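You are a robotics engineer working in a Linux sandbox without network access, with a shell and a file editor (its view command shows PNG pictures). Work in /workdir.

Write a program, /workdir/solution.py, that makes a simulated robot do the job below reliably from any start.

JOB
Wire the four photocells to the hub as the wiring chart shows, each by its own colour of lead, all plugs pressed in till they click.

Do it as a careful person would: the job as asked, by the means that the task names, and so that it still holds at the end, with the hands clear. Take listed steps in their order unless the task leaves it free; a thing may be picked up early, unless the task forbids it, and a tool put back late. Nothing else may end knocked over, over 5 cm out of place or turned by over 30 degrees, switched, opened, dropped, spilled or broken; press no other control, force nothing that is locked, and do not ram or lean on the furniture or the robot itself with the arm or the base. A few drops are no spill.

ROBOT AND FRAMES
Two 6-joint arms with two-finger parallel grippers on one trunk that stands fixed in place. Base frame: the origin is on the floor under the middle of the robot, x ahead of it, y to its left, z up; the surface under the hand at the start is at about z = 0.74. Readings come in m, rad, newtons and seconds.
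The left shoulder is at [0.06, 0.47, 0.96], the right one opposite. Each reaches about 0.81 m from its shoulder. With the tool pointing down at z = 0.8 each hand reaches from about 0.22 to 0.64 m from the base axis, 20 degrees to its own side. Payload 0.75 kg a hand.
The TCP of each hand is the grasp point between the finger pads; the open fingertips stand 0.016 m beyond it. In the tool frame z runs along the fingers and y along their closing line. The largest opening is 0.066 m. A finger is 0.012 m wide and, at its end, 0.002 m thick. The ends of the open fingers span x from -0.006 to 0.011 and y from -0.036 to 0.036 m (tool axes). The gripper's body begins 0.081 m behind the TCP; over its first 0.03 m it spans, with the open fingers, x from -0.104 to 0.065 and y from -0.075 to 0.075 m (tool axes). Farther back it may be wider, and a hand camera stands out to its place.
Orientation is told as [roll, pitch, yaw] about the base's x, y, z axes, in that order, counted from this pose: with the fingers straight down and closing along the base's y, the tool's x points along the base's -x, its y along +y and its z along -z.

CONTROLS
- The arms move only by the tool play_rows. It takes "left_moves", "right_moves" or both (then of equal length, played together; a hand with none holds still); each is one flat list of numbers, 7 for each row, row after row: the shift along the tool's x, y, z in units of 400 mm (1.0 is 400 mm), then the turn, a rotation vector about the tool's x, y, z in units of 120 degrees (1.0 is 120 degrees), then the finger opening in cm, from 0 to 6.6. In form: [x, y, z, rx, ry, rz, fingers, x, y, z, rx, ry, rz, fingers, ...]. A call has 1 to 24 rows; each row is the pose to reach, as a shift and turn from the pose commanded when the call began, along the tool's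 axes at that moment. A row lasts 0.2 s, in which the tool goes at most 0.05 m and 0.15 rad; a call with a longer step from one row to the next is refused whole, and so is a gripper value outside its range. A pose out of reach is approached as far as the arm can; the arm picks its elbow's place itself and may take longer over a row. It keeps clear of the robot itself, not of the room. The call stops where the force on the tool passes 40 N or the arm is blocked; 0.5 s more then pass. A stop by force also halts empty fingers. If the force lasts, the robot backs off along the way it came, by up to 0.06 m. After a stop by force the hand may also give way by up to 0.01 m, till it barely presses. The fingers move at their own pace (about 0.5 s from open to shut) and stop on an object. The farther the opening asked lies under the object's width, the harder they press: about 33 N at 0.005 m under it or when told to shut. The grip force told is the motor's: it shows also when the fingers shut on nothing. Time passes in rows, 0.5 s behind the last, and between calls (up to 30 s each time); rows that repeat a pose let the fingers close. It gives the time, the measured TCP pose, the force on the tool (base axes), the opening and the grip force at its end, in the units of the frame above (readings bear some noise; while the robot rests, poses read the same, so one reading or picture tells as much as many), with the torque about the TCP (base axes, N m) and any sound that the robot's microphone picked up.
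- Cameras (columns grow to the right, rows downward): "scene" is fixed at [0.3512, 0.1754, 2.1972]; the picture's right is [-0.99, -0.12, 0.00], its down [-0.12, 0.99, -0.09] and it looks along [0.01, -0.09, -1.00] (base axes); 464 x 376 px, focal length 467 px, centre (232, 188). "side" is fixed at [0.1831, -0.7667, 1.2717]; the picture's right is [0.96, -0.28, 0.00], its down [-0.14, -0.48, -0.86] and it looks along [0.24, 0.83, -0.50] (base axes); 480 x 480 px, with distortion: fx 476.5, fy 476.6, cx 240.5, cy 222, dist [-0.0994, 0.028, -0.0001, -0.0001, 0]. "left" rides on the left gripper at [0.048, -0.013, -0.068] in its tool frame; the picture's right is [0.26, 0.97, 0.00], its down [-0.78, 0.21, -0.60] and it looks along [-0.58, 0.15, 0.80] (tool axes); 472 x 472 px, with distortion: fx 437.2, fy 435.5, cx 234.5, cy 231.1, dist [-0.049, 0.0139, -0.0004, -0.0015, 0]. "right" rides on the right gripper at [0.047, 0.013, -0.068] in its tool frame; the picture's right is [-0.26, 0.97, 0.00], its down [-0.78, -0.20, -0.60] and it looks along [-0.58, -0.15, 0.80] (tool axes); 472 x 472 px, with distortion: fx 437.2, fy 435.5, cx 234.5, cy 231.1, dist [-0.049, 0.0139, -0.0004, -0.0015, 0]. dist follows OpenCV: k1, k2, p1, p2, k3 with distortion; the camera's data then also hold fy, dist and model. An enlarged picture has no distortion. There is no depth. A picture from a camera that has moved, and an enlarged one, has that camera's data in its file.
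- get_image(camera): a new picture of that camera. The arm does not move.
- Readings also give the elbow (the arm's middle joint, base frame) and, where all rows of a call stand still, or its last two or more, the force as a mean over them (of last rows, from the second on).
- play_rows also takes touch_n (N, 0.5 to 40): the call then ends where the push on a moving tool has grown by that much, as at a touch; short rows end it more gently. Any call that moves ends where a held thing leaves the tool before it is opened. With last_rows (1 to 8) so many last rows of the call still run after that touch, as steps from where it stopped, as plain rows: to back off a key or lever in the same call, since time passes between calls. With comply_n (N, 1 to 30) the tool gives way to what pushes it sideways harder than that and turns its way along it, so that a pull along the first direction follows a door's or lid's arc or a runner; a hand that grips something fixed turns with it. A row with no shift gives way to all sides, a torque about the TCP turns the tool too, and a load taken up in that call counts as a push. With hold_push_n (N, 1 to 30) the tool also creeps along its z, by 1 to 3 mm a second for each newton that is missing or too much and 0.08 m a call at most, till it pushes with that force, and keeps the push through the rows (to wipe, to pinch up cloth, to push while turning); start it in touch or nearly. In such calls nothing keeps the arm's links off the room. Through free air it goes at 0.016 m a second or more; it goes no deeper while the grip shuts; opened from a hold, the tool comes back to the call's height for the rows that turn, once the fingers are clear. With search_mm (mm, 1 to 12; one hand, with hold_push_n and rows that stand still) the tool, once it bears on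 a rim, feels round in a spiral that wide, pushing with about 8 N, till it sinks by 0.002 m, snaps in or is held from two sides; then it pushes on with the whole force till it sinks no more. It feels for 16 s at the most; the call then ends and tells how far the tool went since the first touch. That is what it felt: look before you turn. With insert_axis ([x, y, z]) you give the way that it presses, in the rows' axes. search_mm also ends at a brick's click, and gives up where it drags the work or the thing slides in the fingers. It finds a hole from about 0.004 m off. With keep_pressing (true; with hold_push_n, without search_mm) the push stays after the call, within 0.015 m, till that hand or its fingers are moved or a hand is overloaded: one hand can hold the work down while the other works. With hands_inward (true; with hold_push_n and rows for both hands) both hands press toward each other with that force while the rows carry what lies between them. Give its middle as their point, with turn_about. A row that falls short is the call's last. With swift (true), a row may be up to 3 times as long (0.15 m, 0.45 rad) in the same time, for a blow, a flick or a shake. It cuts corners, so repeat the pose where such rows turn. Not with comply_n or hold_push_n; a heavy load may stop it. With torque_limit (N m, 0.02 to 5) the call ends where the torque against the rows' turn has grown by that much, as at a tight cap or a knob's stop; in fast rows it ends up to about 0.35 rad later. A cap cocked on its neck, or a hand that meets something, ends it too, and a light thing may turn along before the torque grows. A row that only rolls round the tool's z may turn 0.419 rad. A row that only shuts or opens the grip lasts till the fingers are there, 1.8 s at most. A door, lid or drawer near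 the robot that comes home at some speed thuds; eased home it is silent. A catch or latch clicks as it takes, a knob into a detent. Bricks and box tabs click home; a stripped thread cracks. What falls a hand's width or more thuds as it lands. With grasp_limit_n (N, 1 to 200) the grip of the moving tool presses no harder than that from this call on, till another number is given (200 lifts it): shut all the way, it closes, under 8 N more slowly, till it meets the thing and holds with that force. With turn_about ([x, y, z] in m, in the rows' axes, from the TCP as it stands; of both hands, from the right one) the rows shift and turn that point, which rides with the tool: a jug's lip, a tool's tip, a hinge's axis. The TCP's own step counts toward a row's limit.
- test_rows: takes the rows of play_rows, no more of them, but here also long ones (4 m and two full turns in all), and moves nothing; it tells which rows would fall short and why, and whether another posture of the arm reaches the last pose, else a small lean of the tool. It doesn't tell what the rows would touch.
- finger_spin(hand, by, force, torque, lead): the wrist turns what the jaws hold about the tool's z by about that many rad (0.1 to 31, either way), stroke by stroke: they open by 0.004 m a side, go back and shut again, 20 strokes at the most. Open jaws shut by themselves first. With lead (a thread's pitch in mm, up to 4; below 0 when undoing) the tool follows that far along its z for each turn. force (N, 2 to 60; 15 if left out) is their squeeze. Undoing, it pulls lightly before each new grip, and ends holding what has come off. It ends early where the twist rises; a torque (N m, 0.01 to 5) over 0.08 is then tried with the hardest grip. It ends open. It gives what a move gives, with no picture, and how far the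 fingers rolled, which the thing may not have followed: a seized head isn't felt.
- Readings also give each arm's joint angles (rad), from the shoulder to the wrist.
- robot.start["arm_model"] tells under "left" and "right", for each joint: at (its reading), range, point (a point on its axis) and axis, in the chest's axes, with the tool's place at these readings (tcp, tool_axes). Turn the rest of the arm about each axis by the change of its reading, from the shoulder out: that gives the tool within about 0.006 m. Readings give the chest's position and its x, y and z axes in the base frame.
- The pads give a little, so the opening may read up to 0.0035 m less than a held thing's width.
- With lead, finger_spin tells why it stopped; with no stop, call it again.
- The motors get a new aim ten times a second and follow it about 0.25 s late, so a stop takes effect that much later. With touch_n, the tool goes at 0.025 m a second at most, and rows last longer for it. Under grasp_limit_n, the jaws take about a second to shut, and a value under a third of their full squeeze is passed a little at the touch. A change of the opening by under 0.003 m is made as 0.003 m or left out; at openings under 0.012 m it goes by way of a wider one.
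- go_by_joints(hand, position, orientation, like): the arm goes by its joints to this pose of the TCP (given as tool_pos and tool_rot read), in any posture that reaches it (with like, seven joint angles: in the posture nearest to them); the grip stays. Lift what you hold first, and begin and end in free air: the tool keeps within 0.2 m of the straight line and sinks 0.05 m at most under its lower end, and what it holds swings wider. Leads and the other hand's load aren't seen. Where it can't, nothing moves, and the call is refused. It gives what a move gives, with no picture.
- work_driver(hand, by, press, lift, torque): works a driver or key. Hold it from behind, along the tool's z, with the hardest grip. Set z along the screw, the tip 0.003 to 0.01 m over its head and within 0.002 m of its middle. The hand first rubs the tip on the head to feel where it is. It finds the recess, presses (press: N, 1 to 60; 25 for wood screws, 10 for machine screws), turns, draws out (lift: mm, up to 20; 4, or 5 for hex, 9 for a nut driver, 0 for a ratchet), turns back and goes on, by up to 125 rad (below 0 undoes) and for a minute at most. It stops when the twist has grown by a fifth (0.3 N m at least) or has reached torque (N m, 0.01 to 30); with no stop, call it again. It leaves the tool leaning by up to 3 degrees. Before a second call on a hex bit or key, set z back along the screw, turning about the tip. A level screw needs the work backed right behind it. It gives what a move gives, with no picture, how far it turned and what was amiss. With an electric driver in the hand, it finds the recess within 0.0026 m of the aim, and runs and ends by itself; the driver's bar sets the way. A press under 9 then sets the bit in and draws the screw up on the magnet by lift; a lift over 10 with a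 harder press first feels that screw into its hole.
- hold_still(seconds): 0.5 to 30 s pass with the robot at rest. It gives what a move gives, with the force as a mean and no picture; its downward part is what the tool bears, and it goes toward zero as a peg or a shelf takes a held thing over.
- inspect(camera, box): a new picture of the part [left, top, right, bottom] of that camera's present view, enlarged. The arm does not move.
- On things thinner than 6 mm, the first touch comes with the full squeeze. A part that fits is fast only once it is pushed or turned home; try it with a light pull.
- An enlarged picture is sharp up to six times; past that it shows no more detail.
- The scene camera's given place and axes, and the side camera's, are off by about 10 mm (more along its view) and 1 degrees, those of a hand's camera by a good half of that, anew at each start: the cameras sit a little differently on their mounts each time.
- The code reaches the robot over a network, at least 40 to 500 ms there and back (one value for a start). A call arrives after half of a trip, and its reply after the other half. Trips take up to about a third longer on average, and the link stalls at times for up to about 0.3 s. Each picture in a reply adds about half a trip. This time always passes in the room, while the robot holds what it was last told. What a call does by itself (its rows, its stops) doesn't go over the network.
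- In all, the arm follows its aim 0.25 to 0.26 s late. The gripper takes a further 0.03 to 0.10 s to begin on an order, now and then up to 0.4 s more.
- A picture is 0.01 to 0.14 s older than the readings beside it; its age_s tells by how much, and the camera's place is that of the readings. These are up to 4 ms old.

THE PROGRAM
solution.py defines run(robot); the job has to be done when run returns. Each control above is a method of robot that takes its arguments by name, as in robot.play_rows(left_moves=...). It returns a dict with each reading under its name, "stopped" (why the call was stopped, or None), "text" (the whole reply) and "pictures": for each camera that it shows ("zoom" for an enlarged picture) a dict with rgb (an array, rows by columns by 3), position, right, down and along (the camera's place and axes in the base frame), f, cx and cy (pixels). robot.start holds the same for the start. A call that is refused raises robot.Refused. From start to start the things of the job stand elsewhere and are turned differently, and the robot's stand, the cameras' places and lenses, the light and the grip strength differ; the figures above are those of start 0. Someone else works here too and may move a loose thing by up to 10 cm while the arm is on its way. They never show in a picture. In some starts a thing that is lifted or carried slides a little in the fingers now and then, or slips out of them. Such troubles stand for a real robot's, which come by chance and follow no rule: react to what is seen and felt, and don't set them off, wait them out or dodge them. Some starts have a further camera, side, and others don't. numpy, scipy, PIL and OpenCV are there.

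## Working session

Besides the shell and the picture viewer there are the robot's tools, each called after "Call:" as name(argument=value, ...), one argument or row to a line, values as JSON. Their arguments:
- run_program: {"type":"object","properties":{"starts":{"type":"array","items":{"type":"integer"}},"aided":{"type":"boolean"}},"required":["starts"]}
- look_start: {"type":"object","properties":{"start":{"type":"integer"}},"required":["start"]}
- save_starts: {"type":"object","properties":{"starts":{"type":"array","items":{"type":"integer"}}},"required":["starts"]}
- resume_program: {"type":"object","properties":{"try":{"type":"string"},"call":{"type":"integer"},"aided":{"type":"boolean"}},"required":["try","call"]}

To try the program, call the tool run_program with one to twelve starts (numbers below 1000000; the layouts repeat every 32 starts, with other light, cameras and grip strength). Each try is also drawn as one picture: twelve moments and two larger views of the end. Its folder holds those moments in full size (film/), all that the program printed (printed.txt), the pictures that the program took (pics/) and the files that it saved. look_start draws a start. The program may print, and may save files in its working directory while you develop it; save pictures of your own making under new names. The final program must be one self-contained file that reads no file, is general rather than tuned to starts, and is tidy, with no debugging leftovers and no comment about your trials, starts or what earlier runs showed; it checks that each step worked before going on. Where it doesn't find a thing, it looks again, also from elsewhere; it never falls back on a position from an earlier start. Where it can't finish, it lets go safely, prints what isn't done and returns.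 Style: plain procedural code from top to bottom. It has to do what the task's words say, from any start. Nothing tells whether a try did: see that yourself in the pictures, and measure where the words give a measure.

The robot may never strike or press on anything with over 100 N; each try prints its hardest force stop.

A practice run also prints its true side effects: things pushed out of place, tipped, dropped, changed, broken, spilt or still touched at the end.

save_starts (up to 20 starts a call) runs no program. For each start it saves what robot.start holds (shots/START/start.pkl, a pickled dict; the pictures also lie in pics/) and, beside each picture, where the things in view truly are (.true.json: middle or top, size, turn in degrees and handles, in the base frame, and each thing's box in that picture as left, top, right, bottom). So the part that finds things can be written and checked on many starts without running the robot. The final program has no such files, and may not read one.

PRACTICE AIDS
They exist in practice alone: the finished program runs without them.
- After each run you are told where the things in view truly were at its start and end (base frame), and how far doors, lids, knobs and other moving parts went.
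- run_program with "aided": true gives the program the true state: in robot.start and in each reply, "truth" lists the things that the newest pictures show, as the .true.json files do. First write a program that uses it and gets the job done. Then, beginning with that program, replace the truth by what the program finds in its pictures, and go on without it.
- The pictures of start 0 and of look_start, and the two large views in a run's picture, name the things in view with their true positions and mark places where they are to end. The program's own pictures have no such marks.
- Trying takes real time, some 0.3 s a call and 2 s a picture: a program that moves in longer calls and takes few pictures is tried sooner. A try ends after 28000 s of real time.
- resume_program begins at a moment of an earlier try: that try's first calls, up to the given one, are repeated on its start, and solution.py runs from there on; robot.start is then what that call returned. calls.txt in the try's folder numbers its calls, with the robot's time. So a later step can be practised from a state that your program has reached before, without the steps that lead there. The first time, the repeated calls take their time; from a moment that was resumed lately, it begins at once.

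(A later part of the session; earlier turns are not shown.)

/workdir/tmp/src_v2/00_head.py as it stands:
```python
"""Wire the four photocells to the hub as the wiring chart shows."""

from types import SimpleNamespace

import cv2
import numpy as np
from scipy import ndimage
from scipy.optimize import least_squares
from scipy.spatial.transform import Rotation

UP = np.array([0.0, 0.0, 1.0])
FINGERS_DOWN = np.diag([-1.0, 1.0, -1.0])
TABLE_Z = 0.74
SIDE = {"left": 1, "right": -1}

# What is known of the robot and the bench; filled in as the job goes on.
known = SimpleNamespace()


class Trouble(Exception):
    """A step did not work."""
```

```bash
cd /workdir && cat src/00_head.py src/10_geometry.py src/20_arm.py src/30_pictures.py
```

```text
"""Wire the four photocells to the hub as the wiring chart shows."""

from collections import Counter
from contextlib import suppress
from types import SimpleNamespace

import cv2
import numpy as np
from scipy import ndimage
from scipy.optimize import least_squares
from scipy.spatial import KDTree
from scipy.spatial.transform import Rotation

UP = np.array([0.0, 0.0, 1.0])
FINGERS_DOWN = np.diag([-1.0, 1.0, -1.0])
TABLE_Z = 0.74
SIDE = {"left": 1, "right": -1}
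COLOURS = ("red", "green", "blue", "yellow")

# What is known of the robot and the bench; filled in as the job goes on.
known = SimpleNamespace()


class Trouble(Exception):
    """A step did not work."""


# ---------------------------------------------------------------- geometry

def unit(v):
    v = np.asarray(v, float)
    return v / (np.linalg.norm(v, axis=-1, keepdims=True) + 1e-12)


def turn(vector):
    return Rotation.from_rotvec(vector).as_matrix()


def turn_of(R):
    return Rotation.from_matrix(R).as_rotvec()


def pose(R=np.eye(3), p=(0, 0, 0)):
    T = np.eye(4)
    T[:3, :3], T[:3, 3] = R, p
    return T


def inverse(T):
    return pose(T[:3, :3].T, -T[:3, :3].T @ T[:3, 3])


def apply(T, points):
    return np.asarray(points, float) @ T[:3, :3].T + T[:3, 3]


def shifted(T, by):
    return pose(T[:3, :3], T[:3, 3] + by)


def nudged(T, step):
    """T after a shift (step[:3]) and a turn (step[3:]) in its own axes."""
    return T @ pose(turn(step[3:]), step[:3])


def frame_along(z, p=(0, 0, 0)):
    """Some frame at p with the given z axis."""
    z = unit(z)
    x = unit(np.cross(np.eye(3)[np.argmin(np.abs(z))], z))
    return pose(np.column_stack([x, np.cross(z, x), z]), p)


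def swing(a, b):
    """The smallest rotation that takes direction a to direction b."""
    axis = np.cross(unit(a), unit(b))
    return turn(unit(axis) * np.arctan2(np.linalg.norm(axis), unit(a) @ unit(b)))


def angle_between(a, b):
    return np.arccos(np.clip(unit(a) @ unit(b), -1, 1))


def aim(heading, dip):
    """Tool axes: fingers toward heading, dipping below level, camera underneath."""
    z = np.array([np.cos(heading) * np.cos(dip), np.sin(heading) * np.cos(dip), -np.sin(dip)])
    y = np.array([-np.sin(heading), np.cos(heading), 0])
    return np.column_stack([np.cross(y, z), y, z])


def grid(*axes):
    return np.stack(np.meshgrid(*axes, indexing="ij"), -1).reshape(-1, len(axes))


# ---------------------------------------------------------------- the arms

UPPER_ARM, FOREARM, HAND, ELBOW_BEND = 0.30585, 0.30, 0.1997, 0.19595
JOINTS_LOW = np.array([-3.0, -1.75, 0.45, -2.85, 0.3, -2.85])
JOINTS_HIGH = np.array([3.0, 1.17, 3.0, 2.85, 2.1, 2.85])
DEAD_BAND = np.radians([0.25, 0.52, 0.38, 0.1, 0.05, 0.15])
STIFFNESS = np.array([44, 225, 200, 42, 40, 7.0])  # N m for each rad that a joint is held off its aim


def about_z(a):
    c, s = np.cos(a), np.sin(a)
    return np.array([[c, -s, 0], [s, c, 0], [0, 0, 1]])


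def about_y(a):
    c, s = np.cos(a), np.sin(a)
    return np.array([[c, 0, s], [0, 1, 0], [-s, 0, c]])


def other(hand):
    return "right" if hand == "left" else "left"


def shoulder(hand):
    return np.array([0.06, 0.47 * SIDE[hand], 0.96])


def tool_at(hand, q):
    s = -SIDE[hand]
    upper = about_z(s * q[0]) @ about_y(q[1] + ELBOW_BEND)
    fore = about_z(s * q[0]) @ about_y(q[1] + q[2])
    R = fore @ about_z(s * q[3]) @ about_y(q[4]) @ about_z(s * q[5])
    return pose(R, shoulder(hand) + UPPER_ARM * upper[:, 2] + FOREARM * fore[:, 2] + HAND * R[:, 2])


def joints_for(hand, T):
    """Joint angles for a tool pose, elbow up; the arm is stretched where the pose is too far."""
    s, wrist = -SIDE[hand], T[:3, 3] - HAND * T[:3, 2] - shoulder(hand)
    heading = np.arctan2(wrist[1], wrist[0])
    bend = np.arccos(np.clip((wrist @ wrist - UPPER_ARM ** 2 - FOREARM ** 2) / (2 * UPPER_ARM * FOREARM), -1, 1))
    lean = (np.arctan2(np.hypot(*wrist[:2]), wrist[2])
            - np.arctan2(FOREARM * np.sin(bend), UPPER_ARM + FOREARM * np.cos(bend)))
    M = (about_z(heading) @ about_y(lean + bend)).T @ T[:3, :3]
    return np.array([s * heading, lean - ELBOW_BEND, bend + ELBOW_BEND, s * np.arctan2(M[1, 2], M[0, 2]),
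                     np.arccos(np.clip(M[2, 2], -1, 1)), s * np.arctan2(M[2, 1], -M[2, 0])])


def read_tool(hand):
    R = Rotation.from_euler("xyz", known.last[hand + "_tool_rot"]).as_matrix() @ FINGERS_DOWN
    return pose(R, known.last[hand + "_tool_pos"])


def read_joints(hand):
    return np.delete(np.array(known.last[hand + "_joint angles"], float), 2)


def corrected(hand, T, q, offsets):
    """The true pose of a tool that reads T at joint readings q."""
    return tool_at(hand, q + offsets) @ inverse(tool_at(hand, q)) @ T


def tool(hand):
    return corrected(hand, read_tool(hand), read_joints(hand), known.offsets[hand])


def width(hand):
    return known.last[hand + "_width"]


def keep(reply):
    known.last = reply
    known.sounds.update(sound for sound in ("snap", "pop") if sound in str(reply.get("heard")))
    if reply.get("heard") or reply.get("stopped"): log("HEARD", reply.get("heard"), "STOP", reply.get("stopped"))  #D
    return reply


def rest(seconds=0.5):
    return keep(known.robot.hold_still(seconds=seconds))


def play(steps):
    """Play poses that are given, for each hand, in its present tool frame."""
    moves = {hand + "_moves": [float(v) for D in rows for v in (
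        *D[:3, 3] / 0.4, *turn_of(D[:3, :3]) / np.radians(120), 100 * known.opening[hand])]
        for hand, rows in steps.items()}
    try:
        stopped = keep(known.robot.play_rows(**moves))["stopped"]
    except known.robot.Refused as refusal:
        stopped = str(refusal)
    if stopped:
        raise Trouble(stopped)


def past_friction(hand, line):
    """Joint angles to ask for along a line: a joint that turns back must first cross its dead band."""
    start, wound, asked = known.wound[hand], known.wound[hand], [line[0]]
    for q, change in zip(line[1:], np.diff(line, axis=0)):
        wound = np.clip(wound + 4 * change, -DEAD_BAND, DEAD_BAND)
        asked.append(q + wound - start)
    known.wound[hand] = wound
    return asked


def longest_step(path):
    """The longest step of a path in metres, with turns counted by a lever of 0.3 m."""
    return max(max(np.linalg.norm(B[:3, 3] - A[:3, 3]), np.linalg.norm(turn_of(A[:3, :3].T @ B[:3, :3])) * 0.3)
               for A, B in zip(path, path[1:]))


def slopes_of(hand, q, point=(0, 0, 0)):
    """How a point of the tool moves with each joint (3 by 6)."""
    at = apply(tool_at(hand, q), point)
    return np.column_stack([(apply(tool_at(hand, q + 1e-5 * e), point) - at) / 1e-5 for e in np.eye(6)])


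def joint_line(hand, first, last, shares):
    """Joint angles at shares of the way from first to last, with the TCP going straight."""
    ends = [tool_at(hand, q)[:3, 3] for q in (first, last)]
    line = first + np.outer(shares, last - first)
    for q, goal in zip(line, ends[0] + np.outer(shares, ends[1] - ends[0])):
        for _ in range(4):
            slopes, miss = slopes_of(hand, q)[:, :3], goal - tool_at(hand, q)[:3, 3]
            q[:3] += np.linalg.solve(slopes.T @ slopes + 0.003 * np.eye(3), slopes.T @ miss)
    return line


def glide(goals, step=0.036, ramp=1):
    """Take one hand or both straight to true poses, speeding up and slowing down over ramp rows."""
    ends = {hand: (joints_for(hand, read_tool(hand)), joints_for(hand, T) - known.offsets[hand])
            for hand, T in goals.items()}
    count = ramp
    while True:
        shares = np.r_[0, np.cumsum(np.convolve(np.ones(count) / count, np.ones(ramp) / ramp))]
        lines = {hand: joint_line(hand, *ends[hand], shares) for hand in ends}
        longest = max(longest_step([tool_at(hand, q) for q in line]) for hand, line in lines.items())
        if longest <= step:
            break
        count = int(count * longest / step) + 1
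        if count > 300:
            raise Trouble("no way for the arm")
    paths = {hand: [tool_at(hand, q) for q in past_friction(hand, line)] for hand, line in lines.items()}
    for first in range(0, len(shares) - 1, 24):
        play({hand: [inverse(path[first]) @ T for T in path[first + 1:first + 25]] for hand, path in paths.items()})


def move(hand, T, step=0.036):
    glide({hand: T}, step)


def carry(hand, T):
    """Move a hand from which a lead hangs; ramps as long as one swing of it leave it hanging still."""
    glide({hand: T}, ramp=6)


def move_by(hand, shift, step=0.036):
    move(hand, shifted(tool(hand), shift), step)


def settle(hand, T, within=0.0012, tries=4):
    """Correct the hand's place till it lies at T; the joints' friction holds it off."""
    for _ in range(tries):
        if np.linalg.norm(T[:3, 3] - tool(hand)[:3, 3]) < within:
            break
        move(hand, T, 0.025)
    if np.linalg.norm(T[:3, 3] - tool(hand)[:3, 3]) > 0.008:
        raise Trouble(f"the {hand} hand does not get to its place")


def strain(hand, T):
    """How far a pose lies outside the joints' easy range (below 0: inside), in rad."""
    q = joints_for(hand, T)
    return np.max([JOINTS_LOW - q, q - JOINTS_HIGH])


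def set_fingers(hand, opening):
    known.opening[hand] = opening
    play({hand: [pose()]})


def bear_on(hand, point, forces, done):
    """Push a point of the tool straight down (below 0: pull it up) with one force after the other till done(force).

    The joints are springs, so each is asked past its place by its share of the load; a plain move
    of the tool would push sideways as well. The wrist rocks a little, which keeps a pin from jamming.
    """
    start = asked = joints_for(hand, read_tool(hand))
    per_newton = -slopes_of(hand, start, point)[2] / STIFFNESS
    rocking = np.outer([1, 1, -1, -1, 1, 1, -1, -1, 0], [0, 0, 0, 0, 0, 0.03])

    def ask(line):
        play({hand: [inverse(tool_at(hand, asked)) @ tool_at(hand, q) for q in line]})
        return line[-1]

    for force in forces:
        loaded = start + force * per_newton
        asked = ask([*np.linspace(asked, loaded, 3)[1:], *(loaded + rocking)])
        if done(force):
            break
    ask(np.linspace(asked, joints_for(hand, read_tool(hand)), 6)[1:])
    known.wound[hand] = np.zeros(6)


# ---------------------------------------------------------------- pictures

def as_view(picture, balance=1.0):
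    """A picture as a white-balanced pinhole view."""
    rgb, f = picture["rgb"], picture["f"]
    centre = np.array([picture["cx"], picture["cy"]]) - 0.5
    if picture.get("dist") is not None:
        lens = np.array([[f, 0, centre[0]], [0, picture.get("fy", f), centre[1]], [0, 0, 1]])
        ideal = np.array([[f, 0, centre[0]], [0, f, centre[1]], [0, 0, 1]])
        maps = cv2.initUndistortRectifyMap(lens, np.array(picture["dist"], float), None, ideal,
                                           rgb.shape[1::-1], cv2.CV_32FC1)
        rgb = cv2.remap(rgb, *maps, cv2.INTER_CUBIC, borderMode=cv2.BORDER_REPLICATE)
    axes = np.column_stack([picture["right"], picture["down"], picture["along"]])
    return {"rgb": (rgb * balance).astype(np.float32), "f": f, "centre": centre,
            "pose": pose(turn(turn_of(axes)), picture["position"])}


def grey_balance(rgb):
    """Channel gains that make the dull, mid-bright parts of a picture grey."""
    pixels = rgb.reshape(-1, 3)[::7] + 1.0
    top = pixels.max(1)
    dull = pixels[(top > 60) & (top < 245) & (pixels.min(1) > 0.62 * top)]
    if len(dull) < 100:
        return np.ones(3)
    return 1 / np.median(dull / dull.mean(1, keepdims=True), axis=0)


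def project(view, points):
    local = apply(inverse(view["pose"]), points)
    return view["centre"] + view["f"] * local[..., :2] / np.maximum(local[..., 2:], 1e-3)


def rays(view, pixels):
    flat = (np.asarray(pixels, float) - view["centre"]) / view["f"]
    return unit(np.concatenate([flat, np.ones_like(flat[..., :1])], -1)) @ view["pose"][:3, :3].T


def on_level(view, pixels, z):
    eye, d = view["pose"][:3, 3], rays(view, pixels)
    return eye + d * (z - eye[2]) / np.minimum(d[..., 2:], -1e-3)


def in_view(view, pixels, margin=2):
    size = np.array(view["rgb"].shape[1::-1])
    inside = np.all((pixels >= margin) & (pixels <= size - 1 - margin), axis=-1)
    return inside & ~nearest(view["hidden"], pixels) if "hidden" in view else inside


def nearest(image, pixels):
    at = np.clip(pixels + 0.5, 0, np.array(image.shape[1::-1]) - 1).astype(int)
    return image[at[..., 1], at[..., 0]]


def sample(image, pixels):
    """Bilinear values of a one-channel image at pixels (..., 2)."""
    return ndimage.map_coordinates(image, [pixels[..., 1], pixels[..., 0]], order=1, mode="nearest")


def channel(view, name):
    """How light, dark or strongly of one colour each pixel is."""
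    if name not in view:
        r, g, b = cv2.split(cv2.GaussianBlur(view["rgb"], (0, 0), 0.8))
        view.update(zip("rgb", 16 * np.sqrt(np.maximum([r, g, b], 0) + 4)))
        view["light"] = (r + g + b) / 3
        view["dark"] = -view["light"]
        view["top"] = np.maximum(r, np.maximum(g, b))
        view["red"] = r - g - np.abs(g - b)
        view["green"] = g - np.maximum(r, b)
        view["blue"] = np.minimum(b - r, 2.5 * (b - g))
        view["yellow"] = np.minimum(r, g) - b - 0.5 * np.abs(r - g)
        for colour in COLOURS:
            view[colour + " tint"] = 200 * view[colour] / (view["top"] + 25)
    return view[name]


def colour_mask(view, colour):
    return channel(view, colour) > 0.24 * (channel(view, "top") + 25)


# An outline is (points, tangents, channels): points on edges of a model, where
# the named channel is higher on the side to which tangent x line of sight points
# ("any" takes any change across the edge).

def segment(a, b, count, name):
    t = (np.arange(count)[:, None] + 0.5) / count
    a, b = np.asarray(a, float), np.asarray(b, float)
    return a + t * (b - a), np.tile(unit(b - a), (count, 1)), np.full(count, name, "U12")


def arc(centre, radius, angles, name, sense=1):
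    ring = np.column_stack([np.cos(angles), np.sin(angles), 0 * angles])
    return centre + radius * ring, sense * np.cross(UP, ring), np.full(len(angles), name, "U12")


def joined(parts):
    return tuple(np.concatenate(column) for column in zip(*parts))


def edge_pixels(view, T, points, tangents):
    """Pixels of outline points and the normals that point to the higher side."""
    pixels = project(view, apply(T, points))
    along = unit(project(view, apply(T, points + 1e-4 * tangents)) - pixels)
    return pixels, np.column_stack([along[:, 1], -along[:, 0]])


def find_edges(view, pixels, normals, names, reach):
    """Offset along each normal to the best rising edge within reach, and its strength."""
    steps = np.arange(-reach - 2, reach + 2.1, 0.5)
    lines = pixels[:, None] + steps[:, None] * normals[:, None]
    rise = np.zeros(lines.shape[:2])
    for name in set(names):
        slopes = [2 * ndimage.gaussian_filter1d(sample(channel(view, part), lines[names == name]), 2.0, order=1,
                                                mode="nearest") for part in ("rgb" if name == "any" else [name])]
        rise[names == name] = np.sqrt(np.mean(np.square(slopes), axis=0)) if name == "any" else slopes[0]
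    rise, steps = rise[:, 3:-3], steps[4:-4]
    before, middle, after = rise[:, :-2], rise[:, 1:-1], rise[:, 2:]
    peaks = np.where((middle >= before) & (middle > after), middle, 0)
    best = np.arange(len(pixels)), np.argmax(peaks * np.exp(-0.7 * (steps / reach) ** 2), axis=1)
    bend = np.minimum(before[best] - 2 * middle[best] + after[best], -1e-6)
    fine = np.clip(0.25 * (before[best] - after[best]) / bend, -0.5, 0.5)
    return steps[best[1]] + fine, peaks[best]


def fit_outline(view, outline_at, T, slack, reaches, prior=None):
    """Move the pose T till its outline lies on the picture's edges.

    slack is how far each of the six freedoms is expected to lie from prior.
    Returns the pose and the share of the outline in view that found its edge.
    """
    prior = T if prior is None else prior
    slack, share = np.asarray(slack, float), 0.0
    for reach in reaches:
        points, tangents, names = outline_at(T)
        pixels, normals = edge_pixels(view, T, points, tangents)
        seen = in_view(view, pixels, 3)
        if seen.sum() < 12:
            return T, 0.0
        points, pixels, normals, names = points[seen], pixels[seen], normals[seen], names[seen]
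        offsets, strength = find_edges(view, pixels, normals, names, reach)
        trust = np.clip((strength - 0.7) / 2.5, 0, 1)
        slopes = np.column_stack([
            ((project(view, apply(nudged(T, 1e-5 * e), points)) - pixels) * normals).sum(1) / 1e-5
            for e in np.eye(6)])
        away = inverse(prior) @ T
        away = np.r_[away[:3, 3], turn_of(away[:3, :3])]
        step = np.zeros(6)
        for scale in np.geomspace(reach, max(0.6, reach / 5), 6):
            weighted = slopes.T * trust / (1 + ((offsets - slopes @ step) / scale) ** 2) ** 2
            step = np.linalg.solve(weighted @ slopes + np.diag(slack ** -2.0),
                                   weighted @ offsets - away / slack ** 2)
        T = nudged(T, step)
        share = np.mean(trust * (np.abs(offsets - slopes @ step) < 1.5))
    return T, share


def best_shift(view, outline, T, shifts, gap, full=40):
    """Of the shifts of pose T, the one with most contrast across the outline, and that contrast."""
    points, tangents, names = outline
    _, normals = edge_pixels(view, T, points, tangents)
    pixels = project(view, apply(T, points) + shifts[:, None])
    score = np.zeros(len(shifts))
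    for name in set(names):
        at, across, image = pixels[:, names == name], gap * normals[names == name], channel(view, name)
        rise = nearest(image, at + across) - nearest(image, at - across)
        score += (np.tanh(rise / full) * in_view(view, at)).sum(1)
    return shifted(T, shifts[np.argmax(score)]), score.max() / len(points)
```

```bash
cd /workdir && cat src/40_fingers.py src/45_cameras.py src/50_rig.py src/52_chart.py src/60_survey.py
```

```text
# ---------------------------------------------------------------- the fingers

def finger_outline(opening):
    """Edges of both fingertips in the tool frame, as the hand's camera sees them."""
    parts = []
    for s in (1, -1):
        near, far = np.array([0.008, s * opening / 2, 0.016]), np.array([-0.002, s * opening / 2, 0.016])
        outer = near + [0, s * 0.0016, 0]
        for a, b, count in [(outer + 0.03 * np.array([0.2, s * 0.446, -1]), outer, 12),
                            (near - [0.001, 0, 0], far + [0.001, 0, 0], 8),
                            (far, far + 0.035 * np.array([-0.351, s * 0.097, -1]), 12)]:
            parts.append(segment(*((a, b) if s > 0 else (b, a)), count, "dark"))
    return joined(parts)


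def fit_mount(views, nominal, opening):
    """The camera's pose in the tool frame, from pictures of the open fingers, and the fit's share."""
    view = dict(f=views[0]["f"], centre=views[0]["centre"], pose=nominal,
                rgb=np.mean([v["rgb"] for v in views], axis=0))
    outline, span = finger_outline(opening), np.arange(-0.018, 0.0181, 0.0015)
    T, _ = best_shift(view, outline, pose(), grid(span, span, span), 6)
    T, share = fit_outline(view, lambda _: outline, T, [0.02] * 3 + [0.012] * 3, (10, 6, 4, 3))
    return inverse(T) @ nominal, share


def hide_fingers(view, tool, opening):
    """Mark the pixels that the fingers cover."""
    hidden = np.zeros(view["rgb"].shape[:2], np.uint8)
    for s in (1, -1):
        corners = np.array([[0.008, 0, 0.016], [-0.002, 0, 0.016], [0.008, 0.0016, 0.016], [0.019, 0.003, -0.034],
                            [-0.0196, 0.0048, -0.034], [0.018, 0.024, -0.034], [-0.02, 0.06, -0.034]])
        pixels = project(view, apply(tool, (corners + [0, opening / 2, 0]) * [1, s, 1]))
        cv2.fillConvexPoly(hidden, cv2.convexHull(np.clip(pixels, -2e4, 2e4).astype(np.int32)), 1)
    view["hidden"] = cv2.dilate(hidden, np.ones((7, 7), np.uint8)) > 0


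# ---------------------------------------------------------------- taking pictures

def take(camera, box=None):
    if box is None:
        return known.robot.get_image(camera=camera)["pictures"][camera]
    return known.robot.inspect(camera=camera, box=[int(round(b)) for b in box])["pictures"]["zoom"]


def hand_view(hand):
    view = as_view(take(hand), known.balance[hand])
    view["pose"] = tool(hand) @ known.mount[hand]
    hide_fingers(view, tool(hand), width(hand))
    return view


def scene_view(around=None, span=None):
    """The scene camera's view; with around, enlarged so that it spans that many metres there."""
    box = None
    if around is not None:
        whole, size = known.scene, np.array(known.scene["rgb"].shape[1::-1])
        half = min(0.5 * span * whole["f"] / np.linalg.norm(around - whole["pose"][:3, 3]), size.min() / 2)
        middle = np.clip(project(whole, around), half, size - half)
        box = [*(middle - half), *(middle + half)]
    view = as_view(take("scene", box), known.balance["scene"])
    view["pose"] = known.scene_error @ view["pose"]
    return view


# ---------------------------------------------------------------- the rig

# The rig's frame: on its plate under the middle of the row of ports, x toward the photocells.
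PLATE_Z = TABLE_Z + 0.008
PORTS = np.array([[0, (2.5 - k) * 0.038, 0.038] for k in range(6)])
CELLS = np.array([[0.112, (1.5 - k) * 0.074, 0.074] for k in range(4)])
CELL_NAMES = ("LANE", "WIDE", "PUSHER", "OUTFEED")
PORT_NAMES = tuple(f"port {k + 1}" for k in range(6))
SOCKETS = dict(zip(CELL_NAMES + PORT_NAMES, (*CELLS, *PORTS)))
HOLE_RADIUS = 0.00316


def socket_place(name):
    return apply(known.rig, SOCKETS[name])


def rig_outline(eye, with_holes=True):
    """Edges of labels, photocells, hub and socket holes, as seen from eye (in the rig's frame)."""
    parts = []
    for x, y, top in CELLS:
        label = [[0.0662, y - 0.0339, 0], [0.0861, y - 0.0339, 0], [0.0861, y + 0.0339, 0], [0.0662, y + 0.0339, 0]]
        parts += [segment(label[k], label[(k + 1) % 4], 5 if k % 2 else 3, "yellow") for k in range(4)]
        spot = [[0.111, y + 0.011, 0], [0.1013, y + 0.011, 0], [0.1013, y - 0.011, 0], [0.111, y - 0.011, 0]]
        parts += [segment(a, b, 2, "red") for a, b in zip(spot, spot[1:])]
        across = unit(np.cross(UP, [x, y, 0] - eye))
        for s in (1, -1):
            for radius, low, high, name in [(0.00767, top - 0.009, top - 0.002, "dark"), (0.0087, 0.016, 0.026, "red")]:
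                foot = [x, y, 0] + s * radius * across
                parts.append(segment(*[foot + high * UP, foot + low * UP][::s], 2, name))
    if with_holes:
        parts += [arc(socket, HOLE_RADIUS, np.arange(10) * np.pi / 5, "dark") for socket in SOCKETS.values()]
    parts.append(segment([0.0144, -0.12, 0.0263], [0.0144, 0.12, 0.0263], 8, "dark"))
    for s in (1, -1):
        z = 0 if s * eye[1] > 0.1245 else 0.0263
        parts.append(segment(*[[0.012, s * 0.1245, z], [-0.03, s * 0.1245, z]][::s], 4, "dark"))
    return joined(parts)


def rig_outline_for(view, with_holes=True):
    return lambda T: rig_outline(apply(inverse(T), view["pose"][:3, 3]), with_holes)


def rig_from_above(view, guess, reach):
    """The rig's pose within reach of a guess in a view from far above, and the fit's share."""
    pixel = np.linalg.norm(guess[:3, 3] - view["pose"][:3, 3]) / view["f"]
    span, best = np.arange(-reach, reach, 3 * pixel), (None, -1)
    for yaw in np.arange(-0.15, 0.16, 0.03):
        T = guess @ pose(about_z(yaw))
        found = best_shift(view, rig_outline_for(view, False)(T), T, grid(span, span, [0]), 2.5)
        best = max(best, found, key=lambda f: f[1])
    return fit_outline(view, rig_outline_for(view), best[0], [0.01, 0.01, 0.003, 0.003, 0.003, 0.05], (4, 3, 2))


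def rig_from_near(view, guess, wide):
    """The rig's pose in a hand's view, and the fit's share; wide searches far around the guess."""
    span, slack, fits = np.arange(-0.048, 0.049, 0.004), [0.02] * 3 + [0.06] * 3, []
    for yaw in (-0.09, -0.045, 0, 0.045, 0.09) if wide else (0,):
        T = guess @ pose(about_z(yaw))
        if wide:
            T, _ = best_shift(view, rig_outline_for(view, False)(T), T, grid(span, span, span[6:19:3]), 6)
        T, _ = fit_outline(view, rig_outline_for(view, False), T, slack, (12, 10, 8, 6))
        fits.append(fit_outline(view, rig_outline_for(view), T, slack, (5, 4, 3)))
    return max(fits, key=lambda f: f[1])


def note_sighting(hand, view, T):
    """Keep where the rig's edges lie in a hand's view, for calibrate."""
    points, tangents, names = rig_outline_for(view)(T)
    pixels, normals = edge_pixels(view, T, points, tangents)
    offsets, strength = find_edges(view, pixels, normals, names, 3)
    good = in_view(view, pixels, 5) & (strength > 2.5) & (np.abs(offsets) < 2)
    known.sightings.append(dict(hand=hand, tool=read_tool(hand), joints=read_joints(hand), f=view["f"],
                                centre=view["centre"], points=points[good], normals=normals[good],
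                                pixels=(pixels + offsets[:, None] * normals)[good]))


def calibrate():
    """Fit the rig's place, the joints' zero errors and the cameras' mounts to all sightings."""
    spread = np.r_[0.05, 0.05, 0.001, 0.1,
                   np.tile([0.02, 0.01, 0.01, 0.05, 0.05, 0.05] + [0.0007] * 3 + [0.005] * 3, 2)]

    def unpack(x):
        x = x * spread
        arms = dict(zip(SIDE, x[4:].reshape(2, 12)))
        return (nudged(known.rig_guess, [*x[:3], 0, 0, x[3]]), {hand: arms[hand][:6] for hand in SIDE},
                {hand: nudged(known.finger_mount[hand], arms[hand][6:]) for hand in SIDE})

    def misfit(x):
        rig, offsets, mounts = unpack(x)
        errors = [x]
        for seen in known.sightings:
            hand = seen["hand"]
            camera = corrected(hand, seen["tool"], seen["joints"], offsets[hand]) @ mounts[hand]
            pixels = project(dict(seen, pose=camera), apply(rig, seen["points"]))
            errors.append(((pixels - seen["pixels"]) * seen["normals"]).sum(1) / 6)
        return np.concatenate(errors)

    fit = least_squares(misfit, known.calibration)
    known.calibration = fit.x
    known.rig, known.offsets, known.mount = unpack(fit.x)
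    return 6 * np.sqrt(np.mean(fit.fun[len(spread):] ** 2))


# ---------------------------------------------------------------- the chart

# The chart's frame: in the middle of its lower edge, x up the sheet, z out of it.
CHART_LEAN = about_y(np.radians(-60))
CHART_BOX = ([0, -0.21, -0.2], [0.306, 0.21, 0])
DRAWN_CELLS = np.array([[0.228, (1.5 - k) * 0.105, 0] for k in range(4)])
DRAWN_PORTS = np.array([[0.084, (2.5 - k) * 0.0534, 0] for k in range(6)])


def chart_outline():
    """Edges of the circles that stand for photocells and ports, and of the bar that stands for the hub."""
    angles = (np.arange(8) + 0.5) * np.pi / 4
    bar = [[0.0435, -0.1705, 0], [0.098, -0.1705, 0], [0.098, 0.1705, 0], [0.0435, 0.1705, 0]]
    return joined([arc(centre, 0.0115, angles, "red") for centre in DRAWN_CELLS]
                  + [arc(centre, 0.009, angles, "light") for centre in DRAWN_PORTS]
                  + [segment(bar[k], bar[(k + 1) % 4], 12 if k % 2 else 4, "dark") for k in range(4)])


def find_chart(view):
    """The pose of the chart, which stands behind the rig, and the fit's share."""
    outline, foot = chart_outline(), apply(known.rig, [0.22, 0, TABLE_Z - PLATE_Z])
    shifts = grid(np.arange(-0.12, 0.13, 0.008), np.arange(-0.26, 0.261, 0.006), [0])
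    T, _ = max((best_shift(view, outline, pose(about_z(yaw) @ CHART_LEAN, foot), shifts, 4)
                for yaw in np.arange(-0.3, 0.31, 0.05)), key=lambda found: found[1])
    return fit_outline(view, lambda _: outline, T, [0.01] * 3 + [0.03] * 3, (8, 6, 4, 3))


def drawn_colours(view, chart):
    """For each socket whose place on the chart is in view, the colour of the line that ends there, or None."""
    stub, colours = grid(np.linspace(-0.004, 0.004, 5), [-0.0015, 0, 0.0015], [0]), {}
    for name, place in zip(SOCKETS, np.r_[DRAWN_CELLS - [0.02, 0, 0], DRAWN_PORTS + [0.022, 0, 0]]):
        pixels = project(view, apply(chart, place + stub))
        if in_view(view, pixels, 4).all():
            tints = [np.median(sample(channel(view, colour + " tint"), pixels)) for colour in COLOURS]
            colours[name] = COLOURS[np.argmax(tints)] if max(tints) > 35 else None
    return colours


def wiring_from(colours):
    """For each colour its photocell and port, or None if what was read makes no whole wiring."""
    ends = {colour: [[name for name in names if colours.get(name) == colour] for names in (CELL_NAMES, PORT_NAMES)]
            for colour in COLOURS}
    if all(len(cells) == len(ports) == 1 for cells, ports in ends.values()):
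        return {colour: (cells[0], ports[0]) for colour, (cells, ports) in ends.items()}
    return None


# ---------------------------------------------------------------- getting to know the bench

OPEN = 0.066


def park_pose(hand):
    return pose(aim(0, np.pi / 2), [0.27, 0.57 * SIDE[hand], 1.0])


def begin(robot):
    known.robot, known.last = robot, robot.start
    known.opening = {hand: OPEN for hand in SIDE}
    known.offsets = {hand: np.zeros(6) for hand in SIDE}
    known.wound = {hand: np.zeros(6) for hand in SIDE}
    known.balance = {name: grey_balance(picture["rgb"]) for name, picture in robot.start["pictures"].items()}
    known.finger_mount, known.sightings, known.calibration = {}, [], np.zeros(28)
    known.lens = {name: as_view(picture) for name, picture in robot.start["pictures"].items()}
    known.scene_error, known.chart, known.seated, known.sounds = pose(), None, {}, Counter()
    known.grip, known.held = {hand: None for hand in SIDE}, {}


def find_mounts():
    """Park the hands, and find each hand's camera from how it sees the open fingers on the way."""
    views = {hand: [as_view(known.robot.start["pictures"][hand])] for hand in SIDE}
    nominal = {hand: inverse(read_tool(hand)) @ views[hand][0]["pose"] for hand in SIDE}
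    for shift in ([0.1, 0, 0], [0.05, 0, -0.08], [0, 0, 0]):
        glide({hand: shifted(park_pose(hand), shift) for hand in SIDE})
        for hand in SIDE:
            views[hand].append(as_view(take(hand)))
    for hand in SIDE:
        known.finger_mount[hand], share = fit_mount(views[hand], nominal[hand], width(hand))
        if share < 0.5:
            raise Trouble(f"the {hand} camera does not show its fingers")
    known.mount = dict(known.finger_mount)


def find_rig():
    """Find roughly where the rig stands, with the scene camera or else with a hand's."""
    middle = np.array([0.37, 0, PLATE_Z])
    for camera in ("scene", *SIDE):
        if camera == "scene":
            view = scene_view(middle + [0.05, 0, 0], 0.75)
        else:
            move(camera, pose(aim(-0.3 * SIDE[camera], 1.75), [0.26, 0.1 * SIDE[camera], 1.1]))
            view = hand_view(camera)
            move(camera, park_pose(camera))
        rig, share = rig_from_above(view, pose(p=middle), 0.25)
        log("rig", camera, rig[:3, 3], share)  #D
        if share > 0.3:
            known.rig = known.rig_guess = pose(about_z(turn_of(rig[:3, :3])[2]), [*rig[:2, 3], PLATE_Z])
            return
    raise Trouble("the rig is not in view")


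def align_scene():
    """Correct the scene camera's pose by where it shows the rig."""
    view = scene_view(apply(known.rig, [0.05, 0, 0]), 0.45)
    rig, _ = rig_from_above(view, known.rig, 0.07)
    rig, share = fit_outline(view, rig_outline_for(view), rig, [0.01, 0.01, 0.02, 0.01, 0.01, 0.05], (3, 2, 2))
    log("scene", rig[:3, 3] - known.rig[:3, 3], share)  #D
    if share > 0.4:
        known.scene_error = known.rig @ inverse(rig)
        known.scene["pose"] = known.scene_error @ known.scene["pose"]


def sight_rig(hand, wide=False):
    """Look at the rig with a hand's camera and improve the calibration. Tells whether it was seen."""
    view = hand_view(hand)
    T, share = rig_from_near(view, known.rig, wide)
    if share < 0.5:
        return False
    note_sighting(hand, view, T)
    calibrate()
    return True


def survey_rig(hand):
    """Look at the rig from several postures, which shows the errors of the arm's readings."""
    seen = 0
    for heading, dip, back, up in ((0.3, 1.57, 0.15, 0.22), (0.9, 1.57, 0.08, 0.19), (1.2, 0.9, 0.2, 0.15),
                                   (0.8, 1.1, 0.16, 0.15), (0.2, 0.9, 0.15, 0.14), (0.1, 1.2, 0.1, 0.2)):
        heading *= -SIDE[hand]
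        T = pose(aim(heading, dip), apply(known.rig, [0.05, 0, up]) - about_z(heading) @ [back, 0, 0])
        glide({hand: T})
        rest()
        seen += sight_rig(hand, wide=seen < 2)
    glide({hand: park_pose(hand)})
    if seen < 3:
        raise Trouble(f"the {hand} camera does not find the rig")


def survey():
    find_mounts()
    picture = take("scene")
    known.balance["scene"] = grey_balance(picture["rgb"])
    known.scene = as_view(picture, known.balance["scene"])
    find_rig()
    for hand in SIDE:
        survey_rig(hand)
    align_scene()


def read_chart():
    """Look at the chart till its whole wiring is read. Returns, for each colour, its photocell and port."""
    colours = {}
    for hand, sideways in [(hand, y) for y in (0, 0.07, -0.07, 0.14, -0.14) for hand in SIDE]:
        place = apply(known.rig, [-0.1, sideways, 0.15])
        if known.chart is not None:
            place[1] = np.clip(known.chart[1, 3] + sideways, -0.2, 0.2)
        move(hand, pose(aim(-0.15 * SIDE[hand], 0.95), place))
        view = hand_view(hand)
        chart, share = find_chart(view)
        move(hand, park_pose(hand))
        if share > 0.6:
            known.chart = chart
            colours.update(drawn_colours(view, chart))
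        if wiring_from(colours):
            return wiring_from(colours)
    raise Trouble("the chart can't be read")
```

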